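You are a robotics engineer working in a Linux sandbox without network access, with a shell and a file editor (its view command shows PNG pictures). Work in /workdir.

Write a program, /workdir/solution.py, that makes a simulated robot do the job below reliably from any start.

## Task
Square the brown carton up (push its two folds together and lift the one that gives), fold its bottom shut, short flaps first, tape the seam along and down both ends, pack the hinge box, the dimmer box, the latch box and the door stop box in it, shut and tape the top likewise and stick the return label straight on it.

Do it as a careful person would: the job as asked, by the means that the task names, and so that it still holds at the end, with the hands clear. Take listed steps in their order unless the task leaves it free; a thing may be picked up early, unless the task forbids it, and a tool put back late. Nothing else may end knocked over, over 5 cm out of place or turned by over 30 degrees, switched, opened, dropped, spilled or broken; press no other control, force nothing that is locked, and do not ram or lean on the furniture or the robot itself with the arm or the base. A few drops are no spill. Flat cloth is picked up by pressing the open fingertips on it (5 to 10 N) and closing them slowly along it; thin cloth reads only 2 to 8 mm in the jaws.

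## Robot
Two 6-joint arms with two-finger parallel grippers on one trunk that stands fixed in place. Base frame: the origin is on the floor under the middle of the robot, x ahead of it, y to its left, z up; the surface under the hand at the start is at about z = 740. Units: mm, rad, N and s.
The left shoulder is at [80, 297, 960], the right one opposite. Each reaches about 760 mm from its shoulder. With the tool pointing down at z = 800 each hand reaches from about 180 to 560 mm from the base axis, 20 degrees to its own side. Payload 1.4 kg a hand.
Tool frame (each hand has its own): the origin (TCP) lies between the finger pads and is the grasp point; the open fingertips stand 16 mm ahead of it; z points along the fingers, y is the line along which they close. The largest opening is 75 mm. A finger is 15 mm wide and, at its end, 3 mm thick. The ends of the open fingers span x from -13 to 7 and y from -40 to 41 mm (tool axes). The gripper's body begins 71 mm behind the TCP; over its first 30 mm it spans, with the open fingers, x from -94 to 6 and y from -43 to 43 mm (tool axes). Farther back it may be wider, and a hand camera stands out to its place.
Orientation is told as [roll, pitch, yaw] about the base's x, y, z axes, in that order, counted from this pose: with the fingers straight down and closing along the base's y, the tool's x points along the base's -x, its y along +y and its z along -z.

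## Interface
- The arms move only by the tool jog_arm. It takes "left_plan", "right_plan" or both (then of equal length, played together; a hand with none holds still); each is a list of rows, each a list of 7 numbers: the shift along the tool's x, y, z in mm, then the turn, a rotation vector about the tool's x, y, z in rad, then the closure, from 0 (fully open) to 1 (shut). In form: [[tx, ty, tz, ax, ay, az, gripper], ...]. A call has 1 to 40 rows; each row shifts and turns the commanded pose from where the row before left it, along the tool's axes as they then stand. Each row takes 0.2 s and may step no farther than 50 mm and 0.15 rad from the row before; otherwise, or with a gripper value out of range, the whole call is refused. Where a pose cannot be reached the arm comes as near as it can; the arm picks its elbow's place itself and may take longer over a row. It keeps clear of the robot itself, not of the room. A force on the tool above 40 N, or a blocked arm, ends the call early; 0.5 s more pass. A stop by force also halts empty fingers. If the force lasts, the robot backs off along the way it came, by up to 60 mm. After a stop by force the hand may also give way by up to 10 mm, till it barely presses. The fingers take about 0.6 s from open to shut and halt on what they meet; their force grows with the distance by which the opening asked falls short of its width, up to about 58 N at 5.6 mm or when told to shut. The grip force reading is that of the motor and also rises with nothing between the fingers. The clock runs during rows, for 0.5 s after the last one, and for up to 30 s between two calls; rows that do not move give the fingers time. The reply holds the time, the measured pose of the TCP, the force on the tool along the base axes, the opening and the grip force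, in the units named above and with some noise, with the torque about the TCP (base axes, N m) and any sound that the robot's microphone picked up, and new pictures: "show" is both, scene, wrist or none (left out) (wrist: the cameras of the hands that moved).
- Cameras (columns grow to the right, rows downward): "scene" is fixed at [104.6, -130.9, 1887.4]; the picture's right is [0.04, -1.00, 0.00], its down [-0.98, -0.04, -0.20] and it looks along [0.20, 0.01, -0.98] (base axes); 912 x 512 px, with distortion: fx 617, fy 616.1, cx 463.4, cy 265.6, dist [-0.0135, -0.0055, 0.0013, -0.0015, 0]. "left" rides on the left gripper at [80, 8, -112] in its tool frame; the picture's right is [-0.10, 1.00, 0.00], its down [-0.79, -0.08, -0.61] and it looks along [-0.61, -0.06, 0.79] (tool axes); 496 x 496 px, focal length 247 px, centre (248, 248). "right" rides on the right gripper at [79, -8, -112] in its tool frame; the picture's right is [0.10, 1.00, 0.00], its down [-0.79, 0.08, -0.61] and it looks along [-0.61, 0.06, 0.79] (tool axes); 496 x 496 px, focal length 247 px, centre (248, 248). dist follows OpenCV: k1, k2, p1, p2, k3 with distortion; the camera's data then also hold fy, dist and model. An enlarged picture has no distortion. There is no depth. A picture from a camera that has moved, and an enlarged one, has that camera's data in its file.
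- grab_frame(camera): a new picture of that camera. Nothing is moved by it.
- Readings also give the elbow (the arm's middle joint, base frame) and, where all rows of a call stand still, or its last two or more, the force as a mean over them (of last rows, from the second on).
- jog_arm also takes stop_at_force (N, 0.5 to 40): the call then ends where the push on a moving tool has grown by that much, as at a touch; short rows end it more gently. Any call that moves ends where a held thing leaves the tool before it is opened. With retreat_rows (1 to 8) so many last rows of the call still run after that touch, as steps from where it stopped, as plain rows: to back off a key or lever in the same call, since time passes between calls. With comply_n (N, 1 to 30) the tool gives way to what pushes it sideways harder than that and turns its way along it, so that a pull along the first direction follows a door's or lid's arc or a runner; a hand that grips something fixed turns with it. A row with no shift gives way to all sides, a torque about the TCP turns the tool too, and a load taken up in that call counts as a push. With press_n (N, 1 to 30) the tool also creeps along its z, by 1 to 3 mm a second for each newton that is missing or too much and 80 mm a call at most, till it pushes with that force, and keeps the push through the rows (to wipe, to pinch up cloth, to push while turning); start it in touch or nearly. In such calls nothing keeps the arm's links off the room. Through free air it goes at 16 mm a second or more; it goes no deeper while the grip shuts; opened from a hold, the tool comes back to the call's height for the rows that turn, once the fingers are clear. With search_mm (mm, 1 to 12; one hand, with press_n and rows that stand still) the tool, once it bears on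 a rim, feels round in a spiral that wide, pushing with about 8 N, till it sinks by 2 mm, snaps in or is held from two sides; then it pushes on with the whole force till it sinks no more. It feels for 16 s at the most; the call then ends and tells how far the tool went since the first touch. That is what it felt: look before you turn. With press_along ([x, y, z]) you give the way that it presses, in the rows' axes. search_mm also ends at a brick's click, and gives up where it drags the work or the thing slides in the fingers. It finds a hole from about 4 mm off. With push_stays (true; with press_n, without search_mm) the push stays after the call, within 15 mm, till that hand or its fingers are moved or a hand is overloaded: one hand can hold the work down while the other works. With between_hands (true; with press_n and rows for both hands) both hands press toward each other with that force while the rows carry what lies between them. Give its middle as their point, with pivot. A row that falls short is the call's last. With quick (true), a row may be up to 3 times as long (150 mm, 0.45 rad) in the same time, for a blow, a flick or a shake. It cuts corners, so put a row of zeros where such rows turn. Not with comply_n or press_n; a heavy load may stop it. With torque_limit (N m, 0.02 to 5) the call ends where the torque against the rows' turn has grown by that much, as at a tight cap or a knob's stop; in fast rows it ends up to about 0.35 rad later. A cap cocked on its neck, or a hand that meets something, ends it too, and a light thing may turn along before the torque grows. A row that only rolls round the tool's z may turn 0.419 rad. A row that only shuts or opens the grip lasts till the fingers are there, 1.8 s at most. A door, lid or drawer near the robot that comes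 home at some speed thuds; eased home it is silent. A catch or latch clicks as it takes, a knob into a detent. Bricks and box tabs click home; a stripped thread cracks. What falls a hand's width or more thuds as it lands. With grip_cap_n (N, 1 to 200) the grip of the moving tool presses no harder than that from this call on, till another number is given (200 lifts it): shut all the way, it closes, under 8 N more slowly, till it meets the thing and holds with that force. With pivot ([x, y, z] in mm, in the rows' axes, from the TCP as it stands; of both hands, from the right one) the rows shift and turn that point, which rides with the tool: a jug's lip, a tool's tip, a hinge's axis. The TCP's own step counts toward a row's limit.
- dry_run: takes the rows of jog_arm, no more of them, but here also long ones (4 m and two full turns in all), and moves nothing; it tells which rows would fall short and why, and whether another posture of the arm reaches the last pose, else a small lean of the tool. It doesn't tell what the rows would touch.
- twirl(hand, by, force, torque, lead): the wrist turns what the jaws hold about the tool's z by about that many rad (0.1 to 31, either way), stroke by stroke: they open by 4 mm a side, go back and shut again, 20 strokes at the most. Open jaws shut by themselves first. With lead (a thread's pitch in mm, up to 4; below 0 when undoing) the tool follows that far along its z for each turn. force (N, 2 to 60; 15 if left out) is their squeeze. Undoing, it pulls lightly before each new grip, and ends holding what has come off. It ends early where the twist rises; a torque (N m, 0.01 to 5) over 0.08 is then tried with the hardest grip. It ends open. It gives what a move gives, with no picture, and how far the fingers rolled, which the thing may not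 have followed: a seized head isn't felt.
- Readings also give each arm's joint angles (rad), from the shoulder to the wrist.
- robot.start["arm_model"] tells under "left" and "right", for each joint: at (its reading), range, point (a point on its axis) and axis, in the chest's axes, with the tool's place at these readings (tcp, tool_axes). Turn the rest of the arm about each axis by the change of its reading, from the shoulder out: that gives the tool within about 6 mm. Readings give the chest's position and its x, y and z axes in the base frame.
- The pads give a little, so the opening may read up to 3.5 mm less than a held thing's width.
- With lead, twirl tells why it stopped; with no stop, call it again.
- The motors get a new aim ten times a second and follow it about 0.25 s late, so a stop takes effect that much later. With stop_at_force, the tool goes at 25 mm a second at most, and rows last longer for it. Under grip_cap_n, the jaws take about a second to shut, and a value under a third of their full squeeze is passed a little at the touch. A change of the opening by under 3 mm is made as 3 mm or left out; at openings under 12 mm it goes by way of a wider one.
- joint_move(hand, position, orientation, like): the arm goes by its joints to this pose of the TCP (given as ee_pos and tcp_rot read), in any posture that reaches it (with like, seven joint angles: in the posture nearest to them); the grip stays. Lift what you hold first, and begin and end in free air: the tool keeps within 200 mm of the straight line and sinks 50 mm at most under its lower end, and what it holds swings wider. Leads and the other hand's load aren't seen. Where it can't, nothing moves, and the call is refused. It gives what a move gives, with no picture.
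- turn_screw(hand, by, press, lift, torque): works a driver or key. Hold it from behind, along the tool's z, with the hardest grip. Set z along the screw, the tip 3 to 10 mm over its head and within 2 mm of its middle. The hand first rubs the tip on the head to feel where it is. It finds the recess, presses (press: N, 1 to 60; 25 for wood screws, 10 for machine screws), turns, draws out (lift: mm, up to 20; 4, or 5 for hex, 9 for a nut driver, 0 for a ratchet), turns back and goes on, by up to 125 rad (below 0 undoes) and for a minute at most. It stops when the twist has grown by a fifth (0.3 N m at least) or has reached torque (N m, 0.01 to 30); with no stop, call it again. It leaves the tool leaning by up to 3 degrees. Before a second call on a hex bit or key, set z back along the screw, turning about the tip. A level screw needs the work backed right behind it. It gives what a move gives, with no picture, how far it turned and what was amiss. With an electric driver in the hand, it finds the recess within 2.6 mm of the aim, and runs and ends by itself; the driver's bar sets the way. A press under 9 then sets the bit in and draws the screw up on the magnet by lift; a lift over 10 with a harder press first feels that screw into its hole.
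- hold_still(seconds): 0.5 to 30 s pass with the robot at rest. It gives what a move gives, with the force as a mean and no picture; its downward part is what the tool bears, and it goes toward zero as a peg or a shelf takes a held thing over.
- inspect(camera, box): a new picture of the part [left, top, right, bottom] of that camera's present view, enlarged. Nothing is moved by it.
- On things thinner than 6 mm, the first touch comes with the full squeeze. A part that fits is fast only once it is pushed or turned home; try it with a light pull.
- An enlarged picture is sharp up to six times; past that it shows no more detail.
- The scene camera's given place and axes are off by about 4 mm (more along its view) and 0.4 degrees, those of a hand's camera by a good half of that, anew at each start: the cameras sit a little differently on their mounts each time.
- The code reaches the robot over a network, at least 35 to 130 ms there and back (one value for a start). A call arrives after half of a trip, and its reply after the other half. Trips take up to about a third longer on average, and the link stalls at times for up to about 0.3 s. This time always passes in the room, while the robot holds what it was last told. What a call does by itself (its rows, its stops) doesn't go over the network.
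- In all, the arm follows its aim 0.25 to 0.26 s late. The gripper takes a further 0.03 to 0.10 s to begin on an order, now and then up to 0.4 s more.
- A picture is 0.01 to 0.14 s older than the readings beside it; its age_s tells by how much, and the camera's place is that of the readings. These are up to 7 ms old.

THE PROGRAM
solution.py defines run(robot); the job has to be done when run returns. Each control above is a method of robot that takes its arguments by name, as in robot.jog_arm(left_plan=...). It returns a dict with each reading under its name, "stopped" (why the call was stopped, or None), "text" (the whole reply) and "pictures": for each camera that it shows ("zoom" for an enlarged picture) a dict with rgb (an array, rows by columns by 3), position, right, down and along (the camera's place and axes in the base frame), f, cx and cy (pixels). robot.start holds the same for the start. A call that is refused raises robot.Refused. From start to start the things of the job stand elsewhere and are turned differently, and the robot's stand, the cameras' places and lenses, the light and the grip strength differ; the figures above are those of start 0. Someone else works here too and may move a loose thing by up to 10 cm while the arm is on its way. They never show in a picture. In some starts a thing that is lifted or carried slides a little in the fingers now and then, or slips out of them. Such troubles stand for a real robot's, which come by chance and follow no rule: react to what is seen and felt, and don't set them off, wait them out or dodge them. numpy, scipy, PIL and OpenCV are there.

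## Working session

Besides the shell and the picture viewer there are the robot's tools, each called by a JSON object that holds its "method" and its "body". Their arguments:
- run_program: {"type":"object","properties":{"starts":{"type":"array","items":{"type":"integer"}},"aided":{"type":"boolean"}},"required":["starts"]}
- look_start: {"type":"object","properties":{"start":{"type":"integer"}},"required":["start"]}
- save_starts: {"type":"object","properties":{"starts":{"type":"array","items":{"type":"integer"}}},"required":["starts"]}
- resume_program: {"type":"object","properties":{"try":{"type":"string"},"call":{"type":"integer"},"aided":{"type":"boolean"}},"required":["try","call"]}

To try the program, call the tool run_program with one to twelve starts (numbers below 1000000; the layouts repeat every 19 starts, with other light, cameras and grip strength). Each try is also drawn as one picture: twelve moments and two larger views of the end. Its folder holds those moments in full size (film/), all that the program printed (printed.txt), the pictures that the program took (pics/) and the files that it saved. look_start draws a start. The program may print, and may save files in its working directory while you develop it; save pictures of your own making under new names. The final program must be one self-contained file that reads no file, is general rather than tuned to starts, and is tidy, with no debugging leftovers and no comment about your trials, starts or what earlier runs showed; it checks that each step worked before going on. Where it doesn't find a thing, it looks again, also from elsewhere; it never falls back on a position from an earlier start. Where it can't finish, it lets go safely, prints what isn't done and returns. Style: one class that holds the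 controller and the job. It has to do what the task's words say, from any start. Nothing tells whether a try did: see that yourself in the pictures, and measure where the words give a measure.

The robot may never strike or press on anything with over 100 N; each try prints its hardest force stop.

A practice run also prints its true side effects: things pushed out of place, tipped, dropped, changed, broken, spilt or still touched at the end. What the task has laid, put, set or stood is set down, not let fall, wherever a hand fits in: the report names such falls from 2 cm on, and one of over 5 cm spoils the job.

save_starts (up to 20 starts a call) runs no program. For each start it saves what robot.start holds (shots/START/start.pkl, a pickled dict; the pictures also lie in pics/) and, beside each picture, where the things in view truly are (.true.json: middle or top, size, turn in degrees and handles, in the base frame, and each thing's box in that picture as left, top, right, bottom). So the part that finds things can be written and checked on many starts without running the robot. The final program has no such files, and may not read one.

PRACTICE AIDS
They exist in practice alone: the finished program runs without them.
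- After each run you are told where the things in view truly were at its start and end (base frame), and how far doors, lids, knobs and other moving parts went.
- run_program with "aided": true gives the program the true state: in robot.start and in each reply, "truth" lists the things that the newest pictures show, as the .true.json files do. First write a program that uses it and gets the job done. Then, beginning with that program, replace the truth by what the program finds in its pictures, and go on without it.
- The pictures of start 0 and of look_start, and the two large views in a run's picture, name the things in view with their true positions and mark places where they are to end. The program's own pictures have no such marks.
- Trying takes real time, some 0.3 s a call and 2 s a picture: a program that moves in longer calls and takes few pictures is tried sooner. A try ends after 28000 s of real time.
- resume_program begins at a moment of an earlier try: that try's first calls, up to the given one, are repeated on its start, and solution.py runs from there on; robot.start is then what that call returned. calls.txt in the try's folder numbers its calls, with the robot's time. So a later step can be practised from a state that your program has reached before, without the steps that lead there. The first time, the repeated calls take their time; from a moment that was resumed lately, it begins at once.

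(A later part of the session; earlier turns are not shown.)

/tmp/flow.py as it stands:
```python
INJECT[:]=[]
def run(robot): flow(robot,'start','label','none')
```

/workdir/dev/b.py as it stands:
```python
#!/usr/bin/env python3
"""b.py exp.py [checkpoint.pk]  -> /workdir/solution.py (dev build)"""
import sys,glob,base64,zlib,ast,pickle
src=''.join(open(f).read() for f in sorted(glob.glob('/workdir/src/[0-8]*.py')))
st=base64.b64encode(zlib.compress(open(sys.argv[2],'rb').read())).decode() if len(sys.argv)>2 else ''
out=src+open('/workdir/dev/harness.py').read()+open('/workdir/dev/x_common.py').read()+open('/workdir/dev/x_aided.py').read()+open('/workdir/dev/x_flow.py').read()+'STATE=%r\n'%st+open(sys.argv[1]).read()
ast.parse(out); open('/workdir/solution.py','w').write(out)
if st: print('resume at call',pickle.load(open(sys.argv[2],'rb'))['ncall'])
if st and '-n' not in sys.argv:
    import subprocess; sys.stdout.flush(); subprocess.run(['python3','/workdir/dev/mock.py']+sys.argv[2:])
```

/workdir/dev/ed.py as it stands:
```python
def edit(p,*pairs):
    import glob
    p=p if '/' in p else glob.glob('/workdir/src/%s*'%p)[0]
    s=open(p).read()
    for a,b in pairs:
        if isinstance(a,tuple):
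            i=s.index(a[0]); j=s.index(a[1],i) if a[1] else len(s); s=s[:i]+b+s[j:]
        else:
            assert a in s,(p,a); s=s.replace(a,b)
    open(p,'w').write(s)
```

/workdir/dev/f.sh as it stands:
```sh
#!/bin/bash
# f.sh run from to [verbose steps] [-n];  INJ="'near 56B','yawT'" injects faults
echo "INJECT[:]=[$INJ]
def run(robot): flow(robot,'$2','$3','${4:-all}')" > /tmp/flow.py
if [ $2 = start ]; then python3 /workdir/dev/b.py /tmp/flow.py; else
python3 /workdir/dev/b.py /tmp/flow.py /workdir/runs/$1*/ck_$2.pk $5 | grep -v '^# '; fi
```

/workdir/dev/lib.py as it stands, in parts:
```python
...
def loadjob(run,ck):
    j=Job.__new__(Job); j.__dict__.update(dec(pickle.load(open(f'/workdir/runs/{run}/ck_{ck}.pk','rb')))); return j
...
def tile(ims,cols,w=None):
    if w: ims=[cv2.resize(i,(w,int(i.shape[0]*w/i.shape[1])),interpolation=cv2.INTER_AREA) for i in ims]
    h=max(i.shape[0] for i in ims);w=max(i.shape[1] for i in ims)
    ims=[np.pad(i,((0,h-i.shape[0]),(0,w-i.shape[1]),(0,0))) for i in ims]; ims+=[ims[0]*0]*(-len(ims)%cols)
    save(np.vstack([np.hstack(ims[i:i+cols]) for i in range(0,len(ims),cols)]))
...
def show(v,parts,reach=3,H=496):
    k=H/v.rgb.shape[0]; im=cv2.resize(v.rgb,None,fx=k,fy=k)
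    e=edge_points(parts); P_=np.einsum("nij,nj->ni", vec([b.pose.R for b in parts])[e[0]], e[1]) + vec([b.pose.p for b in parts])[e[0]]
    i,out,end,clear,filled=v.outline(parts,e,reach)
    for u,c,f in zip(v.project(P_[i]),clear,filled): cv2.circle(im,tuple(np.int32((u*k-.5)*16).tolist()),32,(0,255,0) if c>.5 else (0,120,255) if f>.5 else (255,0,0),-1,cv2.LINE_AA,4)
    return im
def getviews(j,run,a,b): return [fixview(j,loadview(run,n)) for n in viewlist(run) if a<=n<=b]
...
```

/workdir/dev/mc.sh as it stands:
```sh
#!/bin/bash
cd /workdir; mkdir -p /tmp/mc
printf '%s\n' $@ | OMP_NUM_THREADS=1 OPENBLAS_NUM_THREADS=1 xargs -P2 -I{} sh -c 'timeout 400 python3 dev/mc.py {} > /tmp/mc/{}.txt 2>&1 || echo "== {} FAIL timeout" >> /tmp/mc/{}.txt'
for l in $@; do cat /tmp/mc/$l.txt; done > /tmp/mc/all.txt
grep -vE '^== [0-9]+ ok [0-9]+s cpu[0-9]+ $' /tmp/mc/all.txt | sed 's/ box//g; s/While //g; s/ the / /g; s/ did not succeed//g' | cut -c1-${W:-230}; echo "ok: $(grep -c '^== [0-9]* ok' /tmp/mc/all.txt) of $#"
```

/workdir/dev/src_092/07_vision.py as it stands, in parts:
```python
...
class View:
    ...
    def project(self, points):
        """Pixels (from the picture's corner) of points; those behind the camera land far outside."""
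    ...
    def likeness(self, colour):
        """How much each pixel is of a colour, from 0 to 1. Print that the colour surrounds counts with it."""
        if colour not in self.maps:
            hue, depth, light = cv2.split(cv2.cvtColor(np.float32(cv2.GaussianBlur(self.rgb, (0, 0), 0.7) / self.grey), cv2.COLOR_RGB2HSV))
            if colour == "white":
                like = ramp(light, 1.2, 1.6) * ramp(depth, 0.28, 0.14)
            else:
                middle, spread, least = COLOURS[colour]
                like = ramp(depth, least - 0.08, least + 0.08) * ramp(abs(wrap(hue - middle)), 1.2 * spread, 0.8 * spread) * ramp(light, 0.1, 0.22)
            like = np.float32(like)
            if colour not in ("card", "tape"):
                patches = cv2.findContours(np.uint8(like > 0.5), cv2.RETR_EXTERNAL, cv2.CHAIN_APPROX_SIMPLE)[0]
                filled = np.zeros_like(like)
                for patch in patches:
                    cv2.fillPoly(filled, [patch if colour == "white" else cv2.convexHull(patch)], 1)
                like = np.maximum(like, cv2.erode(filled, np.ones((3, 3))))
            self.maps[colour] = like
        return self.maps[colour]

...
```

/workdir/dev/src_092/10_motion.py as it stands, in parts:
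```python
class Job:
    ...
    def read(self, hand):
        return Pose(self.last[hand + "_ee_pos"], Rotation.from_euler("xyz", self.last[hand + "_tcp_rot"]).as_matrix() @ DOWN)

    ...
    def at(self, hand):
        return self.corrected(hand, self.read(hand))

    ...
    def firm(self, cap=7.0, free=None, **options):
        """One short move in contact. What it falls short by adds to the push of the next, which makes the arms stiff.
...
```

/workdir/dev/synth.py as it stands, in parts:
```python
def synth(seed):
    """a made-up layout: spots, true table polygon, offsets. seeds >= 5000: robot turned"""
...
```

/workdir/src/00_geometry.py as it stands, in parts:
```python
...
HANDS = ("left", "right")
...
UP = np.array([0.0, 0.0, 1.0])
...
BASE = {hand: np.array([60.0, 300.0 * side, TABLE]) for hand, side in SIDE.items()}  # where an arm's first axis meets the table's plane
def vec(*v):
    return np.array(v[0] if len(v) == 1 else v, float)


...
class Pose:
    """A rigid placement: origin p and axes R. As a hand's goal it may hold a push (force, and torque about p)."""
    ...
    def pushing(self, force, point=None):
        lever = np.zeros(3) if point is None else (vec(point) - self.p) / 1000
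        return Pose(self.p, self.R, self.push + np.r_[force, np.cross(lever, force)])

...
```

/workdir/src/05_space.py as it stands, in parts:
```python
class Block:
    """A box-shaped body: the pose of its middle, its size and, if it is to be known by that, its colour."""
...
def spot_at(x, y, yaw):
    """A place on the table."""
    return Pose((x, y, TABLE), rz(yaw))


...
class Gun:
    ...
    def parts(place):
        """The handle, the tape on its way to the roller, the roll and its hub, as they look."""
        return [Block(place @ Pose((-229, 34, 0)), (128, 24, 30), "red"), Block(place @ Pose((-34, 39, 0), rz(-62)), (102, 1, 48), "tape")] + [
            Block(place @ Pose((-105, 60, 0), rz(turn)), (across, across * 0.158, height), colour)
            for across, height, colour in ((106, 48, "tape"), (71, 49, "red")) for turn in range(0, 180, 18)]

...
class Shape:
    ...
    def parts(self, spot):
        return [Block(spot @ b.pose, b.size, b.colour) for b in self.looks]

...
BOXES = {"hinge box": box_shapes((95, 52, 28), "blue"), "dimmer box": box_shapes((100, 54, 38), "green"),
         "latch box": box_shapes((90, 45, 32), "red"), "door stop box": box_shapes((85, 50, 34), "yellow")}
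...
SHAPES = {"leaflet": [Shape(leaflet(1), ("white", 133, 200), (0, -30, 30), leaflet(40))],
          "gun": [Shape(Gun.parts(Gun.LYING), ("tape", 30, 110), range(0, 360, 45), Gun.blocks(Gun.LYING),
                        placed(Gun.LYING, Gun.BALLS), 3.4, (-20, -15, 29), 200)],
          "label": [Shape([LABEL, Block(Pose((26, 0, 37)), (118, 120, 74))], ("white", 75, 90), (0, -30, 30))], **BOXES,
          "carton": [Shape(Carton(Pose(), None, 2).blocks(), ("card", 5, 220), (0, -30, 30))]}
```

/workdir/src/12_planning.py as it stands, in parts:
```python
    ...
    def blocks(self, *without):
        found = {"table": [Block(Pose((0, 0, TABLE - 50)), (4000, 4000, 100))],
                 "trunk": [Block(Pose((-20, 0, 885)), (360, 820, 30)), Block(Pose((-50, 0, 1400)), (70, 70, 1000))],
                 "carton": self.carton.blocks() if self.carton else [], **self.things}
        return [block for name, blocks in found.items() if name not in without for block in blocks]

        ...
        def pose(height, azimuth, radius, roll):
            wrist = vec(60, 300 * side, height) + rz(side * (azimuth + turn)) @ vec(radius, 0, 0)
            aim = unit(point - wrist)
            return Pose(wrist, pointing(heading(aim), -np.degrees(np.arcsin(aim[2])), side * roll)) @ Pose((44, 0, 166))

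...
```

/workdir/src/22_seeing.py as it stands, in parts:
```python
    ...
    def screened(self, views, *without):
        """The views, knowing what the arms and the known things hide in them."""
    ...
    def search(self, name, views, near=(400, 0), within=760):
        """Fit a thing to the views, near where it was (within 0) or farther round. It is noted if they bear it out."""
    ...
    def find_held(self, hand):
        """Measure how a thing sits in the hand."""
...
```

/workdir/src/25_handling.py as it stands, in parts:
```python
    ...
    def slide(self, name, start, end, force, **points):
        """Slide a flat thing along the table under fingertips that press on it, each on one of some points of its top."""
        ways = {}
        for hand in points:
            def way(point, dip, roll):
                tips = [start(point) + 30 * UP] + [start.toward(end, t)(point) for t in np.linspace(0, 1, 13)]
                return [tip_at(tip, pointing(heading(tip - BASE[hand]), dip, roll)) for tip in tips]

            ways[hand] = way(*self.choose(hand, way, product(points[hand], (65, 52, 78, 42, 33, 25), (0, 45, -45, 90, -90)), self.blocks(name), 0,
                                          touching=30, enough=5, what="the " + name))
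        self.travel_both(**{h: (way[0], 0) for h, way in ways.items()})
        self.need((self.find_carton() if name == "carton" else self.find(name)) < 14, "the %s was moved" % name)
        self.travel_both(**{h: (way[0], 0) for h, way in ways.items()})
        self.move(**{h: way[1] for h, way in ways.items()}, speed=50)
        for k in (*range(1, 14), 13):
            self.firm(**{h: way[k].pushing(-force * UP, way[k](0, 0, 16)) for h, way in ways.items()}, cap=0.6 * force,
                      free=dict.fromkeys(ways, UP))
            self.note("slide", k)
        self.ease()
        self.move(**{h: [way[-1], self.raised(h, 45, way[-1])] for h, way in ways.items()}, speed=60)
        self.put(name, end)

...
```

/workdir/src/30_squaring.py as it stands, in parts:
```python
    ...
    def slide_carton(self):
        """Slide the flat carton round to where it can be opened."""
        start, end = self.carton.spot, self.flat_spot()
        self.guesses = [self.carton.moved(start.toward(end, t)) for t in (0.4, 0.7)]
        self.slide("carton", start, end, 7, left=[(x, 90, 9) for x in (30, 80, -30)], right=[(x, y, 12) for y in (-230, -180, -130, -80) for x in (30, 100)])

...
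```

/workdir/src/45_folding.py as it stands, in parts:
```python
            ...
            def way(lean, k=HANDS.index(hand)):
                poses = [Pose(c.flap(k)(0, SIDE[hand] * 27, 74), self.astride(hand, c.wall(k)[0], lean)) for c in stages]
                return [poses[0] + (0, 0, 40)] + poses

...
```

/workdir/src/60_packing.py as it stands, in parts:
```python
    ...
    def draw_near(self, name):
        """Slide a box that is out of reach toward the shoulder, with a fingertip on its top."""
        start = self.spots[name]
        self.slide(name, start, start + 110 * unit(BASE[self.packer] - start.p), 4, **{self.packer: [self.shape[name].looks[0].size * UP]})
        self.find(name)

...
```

{"method": "run_program", "body": {"starts": [18], "aided": true}}

```text
start 18: the program ran to its end; ended at 317 s after 203 calls; force stops 0; side effects: none; picture: runs/096_start18/film.png
truly, at the start (base frame, mm): brown carton middle [276.0, -171.0, 742.0], turned -133.0 degrees; hinge box middle [347.0, 65.0, 754.0], turned -134.0 degrees; brown carton inside top [243.0, -140.0, 828.0], turned -133.0 degrees; dimmer box middle [461.0, -278.0, 759.0], turned -146.0 degrees; latch box middle [417.0, 6.0, 756.0], turned -101.0 degrees; door stop box middle [578.0, -145.0, 757.0], turned 43.0 degrees; return label middle [-12.0, -621.0, 815.0], turned -133.0 degrees; brown carton back top flap middle [228.0, -359.0, 752.0], turned to 0.0 degrees (shut 90.0, open 0.0); brown carton front top flap middle [344.0, -235.0, 742.0], turned to 0.0 degrees (shut 90.0, open 0.0); brown carton left top flap middle [365.0, -207.0, 749.0], turned to 0.0 degrees (shut 90.0, open 0.0); brown carton back wall middle [159.0, -295.0, 752.0], turned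 to 178.0 degrees (shut 90.0, open 0.0); brown carton left wall middle [300.0, -145.0, 749.0], turned to 2.0 degrees (shut 90.0, open 0.0); leaflet middle [475.0, -476.0, 873.0], turned -133.0 degrees; brown carton back bottom flap middle [91.0, -230.0, 752.0], turned to 0.0 degrees (shut 90.0, open 0.0); brown carton front bottom flap middle [208.0, -107.0, 742.0], turned to 0.0 degrees (shut 90.0, open 0.0); brown carton left bottom flap middle [235.0, -84.0, 749.0], turned to 0.0 degrees (shut 90.0, open 0.0)
truly, at the end (base frame, mm): brown carton middle [366.0, 11.0, 742.0], turned -130.0 degrees; hinge box middle [135.0, -734.0, 754.0], turned 98.0 degrees; brown carton inside top [332.0, 39.0, 828.0], turned -130.0 degrees; dimmer box middle [228.0, -644.0, 759.0], turned 114.0 degrees; latch box middle [508.0, 107.0, 756.0], turned -130.0 degrees; door stop box middle [593.0, -207.0, 757.0], turned -30.0 degrees; return label middle [-12.0, -621.0, 815.0], turned -133.0 degrees; brown carton left bottom flap middle [320.0, 95.0, 749.0], turned to 0.0 degrees (shut 90.0, open 0.0); brown carton right top flap middle [304.0, -205.0, 745.0], turned to -0.1 degrees (shut 90.0, open 0.0); brown carton back top flap middle [329.0, -180.0, 751.0], turned to 0.4 degrees (shut 90.0, open 0.0); brown carton front bottom flap middle [294.0, 71.0, 742.0], turned to 0.0 degrees (shut 90.0, open 0.0); brown carton right wall middle [235.0, -147.0, 745.0], turned to 2.0 degrees (shut 90.0, open 0.0); brown carton back wall middle [257.0, -120.0, 752.0], turned to 178.0 degrees (shut 90.0, open 0.0); leaflet middle [475.0, -476.0, 873.0], turned -133.0 degrees; brown carton left wall middle [389.0, 38.0, 749.0], turned to 2.0 degrees (shut 90.0, open 0.0); brown carton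 back bottom flap middle [185.0, -60.0, 752.0], turned to 0.0 degrees (shut 90.0, open 0.0)
truly, parts that move: brown carton back top flap turns from 90 (shut) to 0 (open) degrees: 0 at the start, 0 to 0.5 on the way, 0.4 at the end; brown carton front top flap turns from 90 (shut) to 0 (open) degrees: 0 at the start, 0 to 0 on the way, 0 at the end; brown carton left top flap turns from 90 (shut) to 0 (open) degrees: 0 at the start, 0 to 0 on the way, 0 at the end; brown carton back wall turns from 90 (shut) to 0 (open) degrees: 178 at the start, 178 to 178 on the way, 178 at the end; brown carton left wall turns from 90 (shut) to 0 (open) degrees: 2 at the start, 2 to 2 on the way, 2 at the end; brown carton back bottom flap turns from 90 (shut) to 0 (open) degrees: 0 at the start, 0 to 0 on the way, 0 at the end; brown carton front bottom flap turns from 90 (shut) to 0 (open) degrees: 0 at the start, 0 to 0 on the way, 0 at the end; brown carton left bottom flap turns from 90 (shut) to 0 (open) degrees: 0 at the start, 0 to 0 on the way, 0 at the end
  search #45 latch box True sc35 (-470,-454,-3)
  held #57 dimmer box [ -1.3   0.4 -11.7   0.1  -1.3   0.1] 74.8
  search #89 hinge box True sc73 (-30,-9,-2)
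  held #102 door stop box [-0.5  0.7 -9.9  0.2 -1.4 -0.5] 85.4
  [120] SHORT , approached as far as the arm can: row 12 (row 12: the arm would meet the robot's body; short by 5.0 mm and 0.105 rad)
right joints allow a
While sliding the carton round, the right arm was stopped on its way.
  [182] SHORT , approached as far as the arm can: row 7 (row 7: the arm would meet the robot's body; short by 4.0 mm and 0.0 rad)
right joints allow a tur
While sliding the carton round, the right arm was stopped on its way.
  !! room left -3.7 call 184
  [193] SHORT , approached as far as the arm can: row 7 (row 7: the arm would meet the robot's body; short by 4.0 mm and 0.017 rad)
right joints allow a t
While sliding the carton round, the right arm was stopped on its way.
FAILED in sq #203 Failed('sliding the carton round did not succeed') [('repeat', 1366)]
```

```bash
cd /workdir && cut -c1-150 runs/096_start18/notes.txt | grep -v "down\|put " | sed -E 's/ +/ /g' | head -66; grep -h "meet the robot" runs/096_start18/log.txt | cut -c1-700 | head -2
```

```text
#23 calibrated 4974 53.4 [ 1.9 -0.2 0.6 -4.7 -1.3 0.2] [-1.8 1.3 -0.5 2.9 1.5 2.3] |l e(0,-5,0) P(0,0,0) w0 |r e(3,0,0) P(0,0,0) w0
#23 search leaflet 760 [ 442.4 -476.8 -44.9] 63.8 |l e(0,-5,0) P(0,0,0) w0 |r e(3,0,0) P(0,0,0) w0
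#45 calibrated 14123 55.7 [ 1.7 -0.3 0.7 -4.8 -1.3 0. ] [-1.5 1.6 -0.2 2.6 1.6 2.3] |l e(0,-5,0) P(0,0,0) w0 |r e(1,0,0) P(0,0,0) w0
#45 search leaflet 760 [ 442.8 -475.4 -45.3] 60.1 |l e(0,-5,0) P(0,0,0) w0 |r e(1,0,0) P(0,0,0) w0
#45 search gun 760 [ 36.6 -493.1 316.4] 43.2 |l e(0,-5,0) P(0,0,0) w0 |r e(1,0,0) P(0,0,0) w0
#45 search label 760 [ -37. -627.6 -45.3] 74.0 |l e(0,-5,0) P(0,0,0) w0 |r e(1,0,0) P(0,0,0) w0
#45 search hinge box 760 [345.8 55.1 44.3] 53.6 |l e(0,-5,0) P(0,0,0) w0 |r e(1,0,0) P(0,0,0) w0
#45 search dimmer box 760 [ 444.4 -292.2 33. ] 51.0 |l e(0,-5,0) P(0,0,0) w0 |r e(1,0,0) P(0,0,0) w0
#45 search latch box 760 [ -52.5 -448.2 76. ] 35.4 |l e(0,-5,0) P(0,0,0) w0 |r e(1,0,0) P(0,0,0) w0
#45 search door stop box 760 [ 565.5 -162.4 40.9] 54.9 |l e(0,-5,0) P(0,0,0) w0 |r e(1,0,0) P(0,0,0) w0
#45 search carton 760 [ 264.2 -180.3 -44.6] 76.6 |l e(0,-5,0) P(0,0,0) w0 |r e(1,0,0) P(0,0,0) w0
#45 spots (445,5,22) (455,-20,57) (405,-85,-18) |l e(0,-5,0) P(0,0,0) w0 |r e(1,0,0) P(0,0,0) w0
#45 shift dimmer box [ 202.4 -652.3 740. ] -68.0 8.0 |l e(0,-5,0) P(0,0,0) w0 |r e(1,0,0) P(0,0,0) w0
#49 search dimmer box 0 [ 446.1 -293.5 32.8] 74.1 |l e(0,-5,0) P(0,0,0) w0 |r e(-1,0,4) P(0,0,0) w70
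#53 gripped dimmer box |l e(0,-5,0) P(0,0,0) w0 |r e(0,0,0) P(0,0,0) w53
#57 held [ -1.3 0.4 -11.7 0.1 -1.3 0.1] 74.8 |l e(0,-5,0) P(0,0,0) w0 |r e(1,0,0) P(0,0,0) w53
#66 search dimmer box 0 [ 202.4 -653.7 -67.6] 76.4 |l e(0,-5,0) P(0,0,0) w0 |r e(-2,1,-2) P(0,0,0) w61
#66 shift hinge box [ 106. -737.6 740. ] -84.0 8.7 |l e(0,-5,0) P(0,0,0) w0 |r e(-2,1,-2) P(0,0,0) w61
#70 search hinge box 0 [344.3 54.3 44. ] 81.1 |l e(0,-5,0) P(0,0,0) w0 |r e(-3,3,2) P(0,0,0) w68
#74 gripped hinge box |l e(0,-5,0) P(0,0,0) w0 |r e(-2,1,0) P(0,0,0) w51
#79 held [ 0.1 0.4 -4. 0. -0.7 -0.2] 77.5 |l e(0,-5,0) P(0,0,0) w0 |r e(-2,2,0) P(0,0,0) w51
#89 search hinge box 0 [ 105. -743.2 -83.9] 73.3 |l e(0,-5,0) P(0,0,0) w0 |r e(0,0,-5) P(0,0,0) w59
#89 shift door stop box [ 584.8 -226.2 740. ] -32.0 5.7 |l e(0,-5,0) P(0,0,0) w0 |r e(0,0,-5) P(0,0,0) w59
#93 search door stop box 0 [ 568.6 -163.6 40.4] 69.4 |l e(0,-5,0) P(0,0,0) w0 |r e(-2,-2,3) P(0,0,0) w66
#97 gripped door stop box |l e(0,-5,0) P(0,0,0) w0 |r e(-4,-1,-2) P(0,0,0) w49
#102 held [-0.5 0.7 -9.9 0.2 -1.4 -0.5] 85.4 |l e(0,-5,0) P(0,0,0) w0 |r e(-1,1,1) P(0,0,0) w49
#113 search door stop box 0 [ 580.3 -223.9 -31.5] 71.2 |l e(0,-5,0) P(0,0,0) w0 |r e(-1,1,-4) P(0,0,0) w57
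#113 STAGE cal |l e(0,-5,0) P(0,0,0) w0 |r e(-1,1,-4) P(0,0,0) w57 (276,-171,742) -133.0
#119 carton 0 [ 266.5 -177.8 -44.4 2. ] 61.6 |l e(-3,3,1) P(0,0,0) w75 |r e(-3,0,-1) P(0,0,0) w75
#119 carton #119 (267,-178,-44) sq2 sc61 err(-2,-11,-1,0) (0,0,0,0) (0,0,0,0)
#130 carton 0 [ 264.7 -179.4 -45.2 2. ] 62.5 |l e(1,1,2) P(0,0,0) w75 |r e(-1,0,1) P(0,0,0) w75
#130 carton 0 [ 334.5 -109.6 -44.7 2. ] 22.4 |l e(1,1,2) P(0,0,0) w75 |r e(-1,0,1) P(0,0,0) w75
#130 carton 0 [369.4 -75. -44.5 2. ] 20.4 |l e(1,1,2) P(0,0,0) w75 |r e(-1,0,1) P(0,0,0) w75
#130 carton #130 (265,-179,-45) sq2 sc20 err(-2,-14,-2,0) (0,0,0,0) (0,0,0,0)
#135 carton 0 [ 270.8 -176.3 -45. 2.1] 69.6 |l e(-1,3,1) P(0,0,0) w0 |r e(1,2,0) P(0,0,0) w0
#135 carton 0 [ 303.8 -141.7 -44.7 2.1] 15.8 |l e(-1,3,1) P(0,0,0) w0 |r e(1,2,0) P(0,0,0) w0
#135 carton 0 [375. -65.2 -43.8 2. ] 2.6 |l e(-1,3,1) P(0,0,0) w0 |r e(1,2,0) P(0,0,0) w0
#135 carton #135 (271,-176,-45) sq2 sc2 err(0,-7,-2,0) (0,0,0,0) (0,0,0,0)
#137 slide 1 |l e(0,3,-1) P(0,0,-7) w0 |r e(-4,3,-2) P(0,0,-7) w0
#138 slide 2 |l e(-6,-13,-1) P(0,0,-7) w0 |r e(-23,-10,-3) P(1,-1,-7) w0
#139 slide 3 |l e(-3,-7,-1) P(0,1,-7) w0 |r e(8,2,-2) P(3,-1,-7) w0
#140 slide 4 |l e(-3,-8,-1) P(1,2,-7) w0 |r e(1,3,-4) P(2,-1,-7) w0
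#141 slide 5 |l e(-3,-5,-2) P(1,3,-7) w0 |r e(-4,1,-4) P(2,-1,-7) w0
#142 slide 6 |l e(-3,-3,-2) P(1,3,-7) w0 |r e(2,-2,-4) P(3,-1,-7) w0
#143 slide 7 |l e(-2,1,-2) P(1,3,-7) w0 |r e(-3,-3,-5) P(2,-1,-7) w0
#144 slide 8 |l e(-2,2,-2) P(2,3,-7) w0 |r e(-1,-1,-5) P(3,-1,-7) w0
#145 slide 9 |l e(-2,0,-3) P(2,3,-7) w0 |r e(0,-2,-7) P(3,-1,-7) w0
#146 slide 10 |l e(-1,-1,-2) P(2,3,-7) w0 |r e(0,0,-6) P(3,0,-7) w0
#147 slide 11 |l e(1,2,-2) P(2,3,-7) w0 |r e(0,-2,-10) P(3,0,-7) w0
#148 slide 12 |l e(2,2,-3) P(2,3,-7) w0 |r e(-2,-2,-13) P(3,0,-7) w0
#149 slide 13 |l e(-2,8,-10) P(2,3,-7) w0 |r e(-1,-2,-13) P(3,0,-7) w0
#150 slide 13 |l e(-2,8,-10) P(2,2,-7) w0 |r e(0,-1,-13) P(3,0,-7) w0
#156 carton 0 [347.7 -15.9 -43.7 2. ] 71.2 |l e(0,3,1) P(0,0,0) w75 |r e(1,1,-1) P(0,0,0) w75
#156 carton #156 (348,-16,-44) sq2 sc71 err(5,-12,-1,0) (0,0,0,0) (0,0,0,0)
#160 carton 0 [346.3 -15. -43.7 2. ] 69.4 |l e(-3,-2,-1) P(0,0,0) w0 |r e(3,0,2) P(0,0,0) w0
#160 carton 0 [361.9 -29.5 -42.7 2. ] 17.6 |l e(-3,-2,-1) P(0,0,0) w0 |r e(3,0,2) P(0,0,0) w0
#160 carton 0 [382. -19.7 -17.5 2. ] -20.1 |l e(-3,-2,-1) P(0,0,0) w0 |r e(3,0,2) P(0,0,0) w0
#160 carton #160 (346,-15,-44) sq2 sc-20 err(3,-12,-1,0) (0,0,0,0) (0,0,0,0)
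#162 slide 1 |l e(-3,1,-1) P(0,0,-7) w0 |r e(-5,0,-2) P(0,0,-7) w0
#163 slide 2 |l e(-6,-3,-2) P(0,0,-7) w0 |r e(-20,1,-2) P(1,0,-7) w0
#164 slide 3 |l e(-7,-6,-2) P(1,0,-7) w0 |r e(3,-2,0) P(3,-1,-7) w0
#165 slide 4 |l e(-7,-9,-1) P(2,1,-7) w0 |r e(5,0,-2) P(2,-1,-7) w0
#166 slide 5 |l e(0,-1,-2) P(2,2,-7) w0 |r e(1,0,-3) P(2,0,-7) w0
#167 slide 6 |l e(-2,-5,-2) P(2,2,-7) w0 |r e(0,1,-4) P(2,0,-7) w0
#168 slide 7 |l e(1,-1,-2) P(3,2,-7) w0 |r e(0,-1,-6) P(2,-1,-7) w0
#169 slide 8 |l e(1,-1,-2) P(2,2,-7) w0 |r e(-2,0,-7) P(2,0,-7) w0
#120 jog_arm {'right_plan': 27} | time: 212.3 left_ee_pos: [231.1, 155.7, 975.4] left_tcp_rot: [-0.115, -0.89, -1.543] left_force: [0.8, 0.4, -0.6] left_ft_torque: [0.05, 0.02, 0.0] left_grip_width: 74.9 left_grasp_force: 0.0 left_joint angles: [0.225, -0.342, 0.0, 2.239, 1.114, 0.682, -1.309] left_elbow: [-6.9, 315.0, 1209.1] right_ee_pos: [223.9, -324.6, 869.5] right_tcp_rot: [0.141, -0.108, -0.046] right_force: [0.0, -0.5, -1.1] right_ft_torque: [0.03, -0.01, 0.02] right_grip_width: 0.0 right_grasp_force: 42.0 right_joint angles: [-0.255, -0.227, 0.0, 2.47, 0.824, 1.41, -0.213] right_elbow: [22.0, -290.0, 1217.1] right hand out of reach, approached as far as the arm can: row 12 (row 12: t
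#182 jog_arm {'right_plan': 8} | time: 292.7 left_ee_pos: [261.7, 283.0, 978.2] left_tcp_rot: [-0.122, -0.92, -1.138] left_force: [0.6, 0.6, 0.0] left_ft_torque: [0.02, 0.0, -0.02] left_grip_width: 74.9 left_grasp_force: 0.2 left_joint angles: [-0.456, -0.216, 0.0, 2.157, 1.431, 0.665, -1.766] left_elbow: [27.0, 284.0, 1217.9] right_ee_pos: [239.3, -175.6, 807.9] right_tcp_rot: [-0.175, -0.22, 1.408] right_force: [0.3, -0.1, 2.7] right_ft_torque: [-0.02, 0.07, 0.06] right_grip_width: 0.0 right_grasp_force: 39.4 right_joint angles: [0.73, -0.068, 0.0, 2.646, 0.283, 1.571, -0.66] right_elbow: [61.1, -298.9, 1222.9] right hand out of reach, approached as far as the arm can: row 7 (row 7: the ar
```

```bash
cd /workdir && cat > /tmp/a.py <<'E'
exec(open('/workdir/dev/lib.py').read()); exec(open('/workdir/dev/synth.py').read())
run='096_start18'; j=loadjob(run,'found'); V=getviews(j,run,0,45); ims=[]
j.screened(V,'latch box'); P_=SHAPES['latch box'][0].parts(spot_at(413,-6,77))
for k in (14,4,6,2):
    u=np.int32(V[k].project(P_[0].pose.p)*4); r=170 if k==14 else 250
    for im in (show(V[k],P_,H=V[k].rgb.shape[0]*4),np.uint8(255*np.dstack([cv2.resize(V[k].likeness('red'),None,fx=4,fy=4)]*3))): ims.append(cv2.resize(im[max(0,u[1]-r):u[1]+r,max(0,u[0]-r):u[0]+r],(400,400)))
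tile(ims[::2]+ims[1::2],4,280)
E
python3 /tmp/a.py; grep -n COLOURS src/07* | head -2; grep -A1 -m1 COLOURS src/07*|tail -1
```

```text
1:COLOURS = {"card": (30, 20, 0.21), "tape": (31, 12, 0.55), "red": (0, 16, 0.3), "yellow": (48, 12.5, 0.52), "green": (130, 45, 0.16),
91:                middle, spread, least = COLOURS[colour]
           "blue": (220, 30, 0.25)}  # hue, its spread and least saturation, with the table's grey for white
```

View /tmp/m.png

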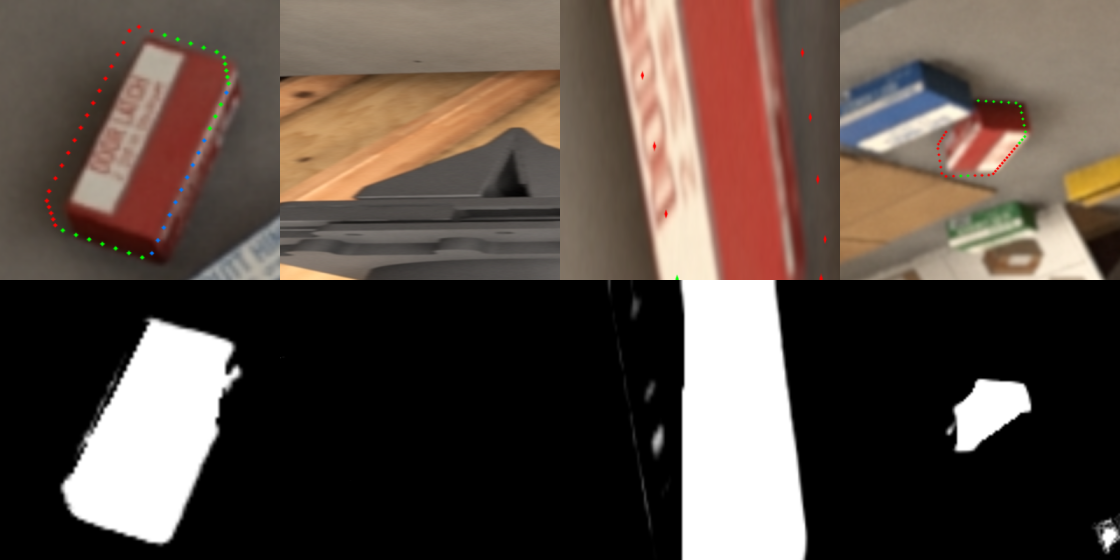

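```bash
cd /workdir && cat > dev/regbox.py <<'E'
exec(open('/workdir/dev/lib.py').read())
out={}
for L in range(int(sys.argv[2]),19,2):
    run=[f for f in sorted(glob.glob('/workdir/runs/*/ck_found.pk')) if int(f.split('start')[-1].split('/')[0])%19==L and int(f.split('/')[-2][:3])<=96][-1].split('/')[-2]
    j=loadjob(run,'found'); j.note=lambda *a:setattr(j,'noted',a); V=getviews(j,run,0,j.ncall); r=[]
    for n in BOXES: j.things.pop(n); j.spots.pop(n)
    j.carton=None
    for n in BOXES: j.search(n,V); r.append((*j.noted[3],j.noted[4]))
    H=[]
    for f in sorted(glob.glob(f'/workdir/runs/{run}/ck_g*.pk')):
        k=loadjob(run,f.split('ck_')[1][:-3]); h=[h for h in HANDS if k.carried[h] in BOXES]
        if not h: continue
        k.note=lambda *a:setattr(k,'noted',a); W=getviews(k,run,k.ncall+1,k.ncall+3); k.views_of=lambda *a:W; k.need=lambda *a:0; k.find_held(h[0]); H.append((*k.noted[1],k.noted[2]))
    out[L]=(vec(r),vec(H))
pickle.dump(out,open('/tmp/rb_%s%s.pk'%tuple(sys.argv[1:3]),'wb'))
E
export OMP_NUM_THREADS=1 OPENBLAS_NUM_THREADS=1; (python3 dev/regbox.py a 0 & python3 dev/regbox.py a 1; wait) 2>&1 | tail -5
cat > /tmp/e.py <<'E'
exec(open('/workdir/dev/ed.py').read())
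edit('07',('''            self.maps[colour] = like
''','''            if colour not in ("card", "tape", "white"):
                both = cv2.morphologyEx(np.maximum(like, self.likeness("white")), cv2.MORPH_CLOSE, np.ones((5, 5)))
                patch = cv2.connectedComponents(np.uint8(both > 0.5))[1]
                share = np.bincount(patch.ravel(), like.ravel()) / (np.bincount(patch.ravel()) + 1)
                like = np.maximum(like, 0.8 * both * (share[patch] > 0.3))
            self.maps[colour] = like
'''),("Print that the colour surrounds counts with it.","Print in it, and a box's white panels, count with it."))
E
python3 /tmp/e.py;  (python3 dev/regbox.py b 0 & python3 dev/regbox.py b 1; wait) 2>&1 | tail -5
cat > /tmp/c.py <<'E'
import pickle,numpy as np
g=lambda k:{**pickle.load(open(f'/tmp/rb_{k}0.pk','rb')),**pickle.load(open(f'/tmp/rb_{k}1.pk','rb'))}
A,B=g('a'),g('b'); i=lambda v:' '.join('%d'%round(x) for x in v)
for L in sorted(A): 
    (a,h),(b,k)=A[L],B[L]; print(L,i(a[:,3]),'>',i(b[:,3]),'d',i(np.hypot(*(a-b)[:,:2].T)),'| held',*([i([h[:,6].min(),k[:,6].min(),(k-h)[:,6].min()]),'d',i(abs(h-k)[:,[0,2,4]].max(0))] if len(h) else []))
E
python3 /tmp/c.py
```

```text
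0 55 58 79 57 > 64 77 85 57 d 1 0 0 0 | held 69 72 -8 d 0 0 2
1 66 77 36 66 > 76 84 64 68 d 1 0 0 0 | held 58 51 -14 d 0 1 1
2 87 36 54 53 > 90 65 70 54 d 0 2 1 1 | held 63 67 -9 d 1 2 0
3 78 53 87 53 > 82 67 89 54 d 0 1 0 0 | held 78 74 -7 d 0 0 0
4 63 64 85 62 > 86 79 88 62 d 0 0 0 0 | held 77 72 -9 d 0 1 0
5 87 47 64 71 > 91 73 73 71 d 0 1 0 0 | held 54 48 -5 d 0 0 0
6 68 89 46 57 > 89 90 75 59 d 0 0 1 0 | held 77 73 -6 d 0 0 0
7 80 47 81 74 > 88 80 87 74 d 0 0 0 0 | held 68 71 -11 d 0 0 1
8 67 47 88 60 > 80 64 91 60 d 0 1 0 0 | held 74 74 -10 d 0 1 1
9 64 42 35 52 > 76 63 71 52 d 1 1 1 0 | held 74 69 -13 d 0 1 0
10 65 62 71 60 > 86 68 87 61 d 0 0 0 0 | held 66 73 -6 d 0 1 0
11 72 84 56 68 > 78 89 79 68 d 0 0 0 0 | held 58 63 -10 d 0 2 1
12 68 62 59 62 > 85 76 79 62 d 0 0 0 0 | held 60 65 -5 d 1 1 3
13 83 85 80 74 > 89 85 87 74 d 0 0 0 0 | held 70 69 -3 d 0 0 0
14 49 55 83 60 > 77 64 87 60 d 0 1 0 0 | held 65 68 -7 d 1 1 2
15 73 70 55 68 > 88 84 81 68 d 0 0 4 0 | held 66 69 -5 d 0 1 1
16 54 52 41 65 > 83 79 77 65 d 0 0 0 0 | held 58 55 -14 d 1 5 7
17 90 92 66 53 > 94 92 77 55 d 0 0 0 0 | held 71 68 -12 d 0 0 0
18 54 51 35 55 > 75 60 64 55 d 1 0 641 0 | held 75 76 0 d 0 0 0
```

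```bash
cd /workdir && export OMP_NUM_THREADS=1 OPENBLAS_NUM_THREADS=1; cat > /tmp/e.py <<'E'
exec(open('/workdir/dev/ed.py').read())
edit('07',('''                both = cv2.morphologyEx(np.maximum(like, self.likeness("white")),''','''                white = self.likeness("white") * cv2.resize(np.float32(self.arm_depth > 9000), like.shape[::-1])
                both = cv2.morphologyEx(np.maximum(like, white),'''))
edit('12',('''Block(Pose((-50, 0, 1400)), (70, 70, 1000))],''','''Block(Pose((-50, 0, 1400)), (70, 70, 1000)),
                           *[Block(Pose(base + 205 * UP), (90, 80, 90)) for base in BASE.values()]],'''))
edit('25',('''touching=30, enough=5, what="the " + name))''','''touching=30, enough=14, what="the " + name))'''),
('''            self.firm(**{h: way[k].pushing(-force * UP, way[k](0, 0, 16)) for h, way in ways.items()}, cap=0.6 * force,
                      free=dict.fromkeys(ways, UP))
''','''            poses = {h: way[k] + np.clip(self.at(h)(0, 0, 16) - way[k](0, 0, 16), -12, 6) * UP for h, way in ways.items()}
            self.firm(**{h: pose.pushing(-force * UP, pose(0, 0, 16)) for h, pose in poses.items()}, cap=0.75 * force, free=dict.fromkeys(ways, UP))
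'''),("for k in (*range(1, 14), 13)","for k in (1, *range(1, 14), 13)"))
edit('30',('start, end, 7,','start, end, 12,'),("for t in (0.4, 0.7)]","for t in (0, 0.5)]"))
edit('60',("start.p), 4,","start.p), 6,"))
E
python3 /tmp/e.py;  (python3 dev/regbox.py b 0 & python3 dev/regbox.py b 1; wait) 2>&1 | tail -5; python3 /tmp/c.py | cut -d'>' -f2 | tr '\n' ';'; dev/mc.sh 4000 4002;  dev/f.sh 0 start label none
```

```text
 64 77 85 57 d 1 0 0 0 | held 69 67 -7 d 0 0 1; 76 84 62 68 d 1 0 1 0 | held 58 52 -13 d 0 1 1; 90 65 70 54 d 0 2 1 1 | held 63 67 -9 d 1 2 1; 82 67 89 54 d 0 1 0 0 | held 78 74 -7 d 0 0 0; 86 79 88 62 d 0 0 0 0 | held 77 74 -9 d 0 1 1; 91 73 73 71 d 0 1 0 0 | held 54 48 -6 d 0 0 0; 89 90 75 60 d 0 0 1 0 | held 77 75 -6 d 0 0 1; 88 80 87 74 d 0 0 0 0 | held 68 71 -11 d 0 0 1; 80 64 91 60 d 0 1 0 0 | held 74 73 -10 d 0 1 1; 76 63 71 52 d 1 1 1 0 | held 74 69 -11 d 0 1 0; 86 68 87 61 d 0 0 0 0 | held 66 73 -6 d 0 1 0; 81 89 79 68 d 0 0 0 0 | held 58 63 -10 d 0 2 0; 85 76 79 62 d 0 0 0 0 | held 60 63 -4 d 0 1 2; 89 85 87 74 d 0 0 0 0 | held 70 68 -2 d 0 0 0; 77 64 87 60 d 0 1 0 0 | held 65 71 -7 d 1 1 1; 88 84 81 68 d 0 0 4 0 | held 66 69 -4 d 0 1 1; 83 79 77 65 d 0 0 0 0 | held 58 48 -12 d 2 5 7; 94 92 77 55 d 0 0 0 0 | held 71 68 -11 d 0 1 0; 75 60 64 55 d 1 0 641 0 | held 75 76 0 d 0 0 0;== 4000 ok 1045s cpu26 !! slide carton | !! grasp 8 -5
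== 4002 ok 1041s cpu28 !! slide carton | !! grasp 8 -6
ok: 2 of 2
```

{"method": "run_program", "body": {"starts": [18], "aided": true}}

```text
start 18: the program ran to its end; ended at 476 s after 291 calls; force stops 2, the hardest at 41 N; side effects: none; picture: runs/097_start18/film.png
truly, at the start (base frame, mm): brown carton middle [276.0, -171.0, 742.0], turned -133.0 degrees; hinge box middle [347.0, 65.0, 754.0], turned -134.0 degrees; brown carton inside top [243.0, -140.0, 828.0], turned -133.0 degrees; dimmer box middle [461.0, -278.0, 759.0], turned -146.0 degrees; latch box middle [417.0, 6.0, 756.0], turned -101.0 degrees; door stop box middle [578.0, -145.0, 757.0], turned 43.0 degrees; return label middle [-12.0, -621.0, 815.0], turned -133.0 degrees; brown carton back top flap middle [228.0, -359.0, 752.0], turned to 0.0 degrees (shut 90.0, open 0.0); brown carton front top flap middle [344.0, -235.0, 742.0], turned to 0.0 degrees (shut 90.0, open 0.0); brown carton left top flap middle [365.0, -207.0, 749.0], turned to 0.0 degrees (shut 90.0, open 0.0); brown carton back wall middle [159.0, -295.0, 752.0], turned to 178.0 degrees (shut 90.0, open 0.0); brown carton left wall middle [300.0, -145.0, 749.0], turned to 2.0 degrees (shut 90.0, open 0.0); leaflet middle [475.0, -476.0, 873.0], turned -133.0 degrees; brown carton back bottom flap middle [91.0, -230.0, 752.0], turned to 0.0 degrees (shut 90.0, open 0.0); brown carton front bottom flap middle [208.0, -107.0, 742.0], turned to 0.0 degrees (shut 90.0, open 0.0); brown carton left bottom flap middle [235.0, -84.0, 749.0], turned to 0.0 degrees (shut 90.0, open 0.0)
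truly, at the end (base frame, mm): brown carton middle [450.0, 233.0, 742.0], turned -97.0 degrees; hinge box middle [142.0, -733.0, 754.0], turned 99.0 degrees; brown carton inside top [405.0, 239.0, 828.0], turned -97.0 degrees; dimmer box middle [234.0, -641.0, 759.0], turned 115.0 degrees; latch box middle [253.0, -764.0, 756.0], turned -169.0 degrees; door stop box middle [592.0, -200.0, 757.0], turned 51.0 degrees; return label middle [-12.0, -621.0, 815.0], turned -133.0 degrees; brown carton left bottom flap middle [367.0, 298.0, 798.0], turned to -0.0 degrees (shut 90.0, open 0.0); brown carton left wall middle [456.0, 287.0, 798.0], turned to 38.1 degrees (shut 90.0, open 0.0); brown carton front bottom flap middle [357.0, 245.0, 742.0], turned to 0.0 degrees (shut 90.0, open 0.0); brown carton left top flap middle [546.0, 276.0, 798.0], turned to 0.3 degrees (shut 90.0, open 0.0); brown carton back bottom flap middle [340.0, 112.0, 850.0], turned to 0.2 degrees (shut 90.0, open 0.0); brown carton back wall middle [433.0, 101.0, 851.0], turned to 141.9 degrees (shut 90.0, open 0.0); brown carton front top flap middle [543.0, 222.0, 742.0], turned to 0.2 degrees (shut 90.0, open 0.0); brown carton back top flap middle [526.0, 89.0, 850.0], turned to 0.6 degrees (shut 90.0, open 0.0); brown carton right bottom flap middle [337.0, 58.0, 795.0], turned to -0.0 degrees (shut 90.0, open 0.0)
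truly, parts that move: brown carton back top flap turns from 90 (shut) to 0 (open) degrees: 0 at the start, 0 to 0.6 on the way, 0.6 at the end; brown carton front top flap turns from 90 (shut) to 0 (open) degrees: 0 at the start, 0 to 0.4 on the way, 0.2 at the end; brown carton left top flap turns from 90 (shut) to 0 (open) degrees: 0 at the start, 0 to 0.3 on the way, 0.3 at the end; brown carton back wall turns from 90 (shut) to 0 (open) degrees: 178 at the start, 77.3 to 178 on the way, 141.9 at the end; brown carton left wall turns from 90 (shut) to 0 (open) degrees: 2 at the start, 2 to 102.7 on the way, 38.1 at the end; brown carton back bottom flap turns from 90 (shut) to 0 (open) degrees: 0 at the start, 0 to 0.2 on the way, 0.2 at the end; brown carton front bottom flap turns from 90 (shut) to 0 (open) degrees: 0 at the start, 0 to 0.1 on the way, 0 at the end; brown carton left bottom flap turns from 90 (shut) to 0 (open) degrees: 0 at the start, 0 to 0 on the way, -0 at the end
  search #66 dimmer box True sc76 (-32,-13,-3)
  search #89 hinge box True sc72 (-37,-10,-3)
  search #111 latch box True sc87 (-37,-12,-2)
  held #124 door stop box [ -1.9  -0.1 -10.2   0.1  -1.1  -0.2] 80.6
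 carton #243 (457,204,-10) sq35 sc50 err(12,-28,-3,-2) (0,0,0,0) (0,0,0,0)
  [244] STOP stopped in row 10 (left hand): the arm was blocked (forearm on something outside); the com
  [245] a hand met too much resistance
While squaring the carton up, a hand met too much resistance.
 carton #255 (458,212,-10) sq36 sc71 err(11,-20,-3,-2) (0,0,0,0) (0,0,1,0)
  [256] STOP stopped in row 9 (left hand): the arm was blocked (forearm on something outside); the comm
  [257] a hand met too much resistance
While squaring the carton up, a hand met too much resistance.
  [268] STOP stopped in row 10 (left hand): the force on the tool passed its limit at 41 N (the reading
  [269] a hand met too much resistance
While squaring the carton up, a hand met too much resistance.
  [280] STOP stopped in row 10 (left hand): the force on the tool passed its limit at 40 N (the reading
  [281] a hand met too much resistance
While squaring the carton up, a hand met too much resistance.
FAILED in sq #291 Failed('squaring the carton up did not succeed') [('repeat', 1373)]
```

```bash
cd /workdir && wc -l src/* && ls runs | tail -8 && cat dev/f.sh && cat dev/clean.py
```

```text
   185 src/00_geometry.py
   196 src/05_space.py
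   175 src/07_vision.py
   207 src/10_motion.py
   157 src/12_planning.py
   147 src/20_calibration.py
   164 src/22_seeing.py
   142 src/25_handling.py
    58 src/28_layout.py
   145 src/30_squaring.py
    79 src/40_turning.py
   202 src/45_folding.py
   183 src/50_taping.py
   119 src/60_packing.py
   113 src/70_label.py
    83 src/80_job.py
     4 src/90_run.py
  2359 total
092_start52
093_start18
094_start18
094_start37
095_start18
095_start37
096_start18
097_start18
#!/bin/bash
# f.sh run from to [verbose steps] [-n];  INJ="'near 56B','yawT'" injects faults
echo "INJECT[:]=[$INJ]
def run(robot): flow(robot,'$2','$3','${4:-all}')" > /tmp/flow.py
if [ $2 = start ]; then python3 /workdir/dev/b.py /tmp/flow.py; else
python3 /workdir/dev/b.py /tmp/flow.py /workdir/runs/$1*/ck_$2.pk $5 | grep -v '^# '; fi
import glob,re,ast
src=''.join(open(f).read() for f in sorted(glob.glob('/workdir/src/*.py')))
src=re.sub(r'(?m)^ *self\.note\(.*\)\n','',src); src=re.sub(r'\n{4,}','\n\n\n',src); ast.parse(src); assert 'note(' not in src
open('/workdir/solution.py','w').write(src); print(src.count('\n'),'lines')
```

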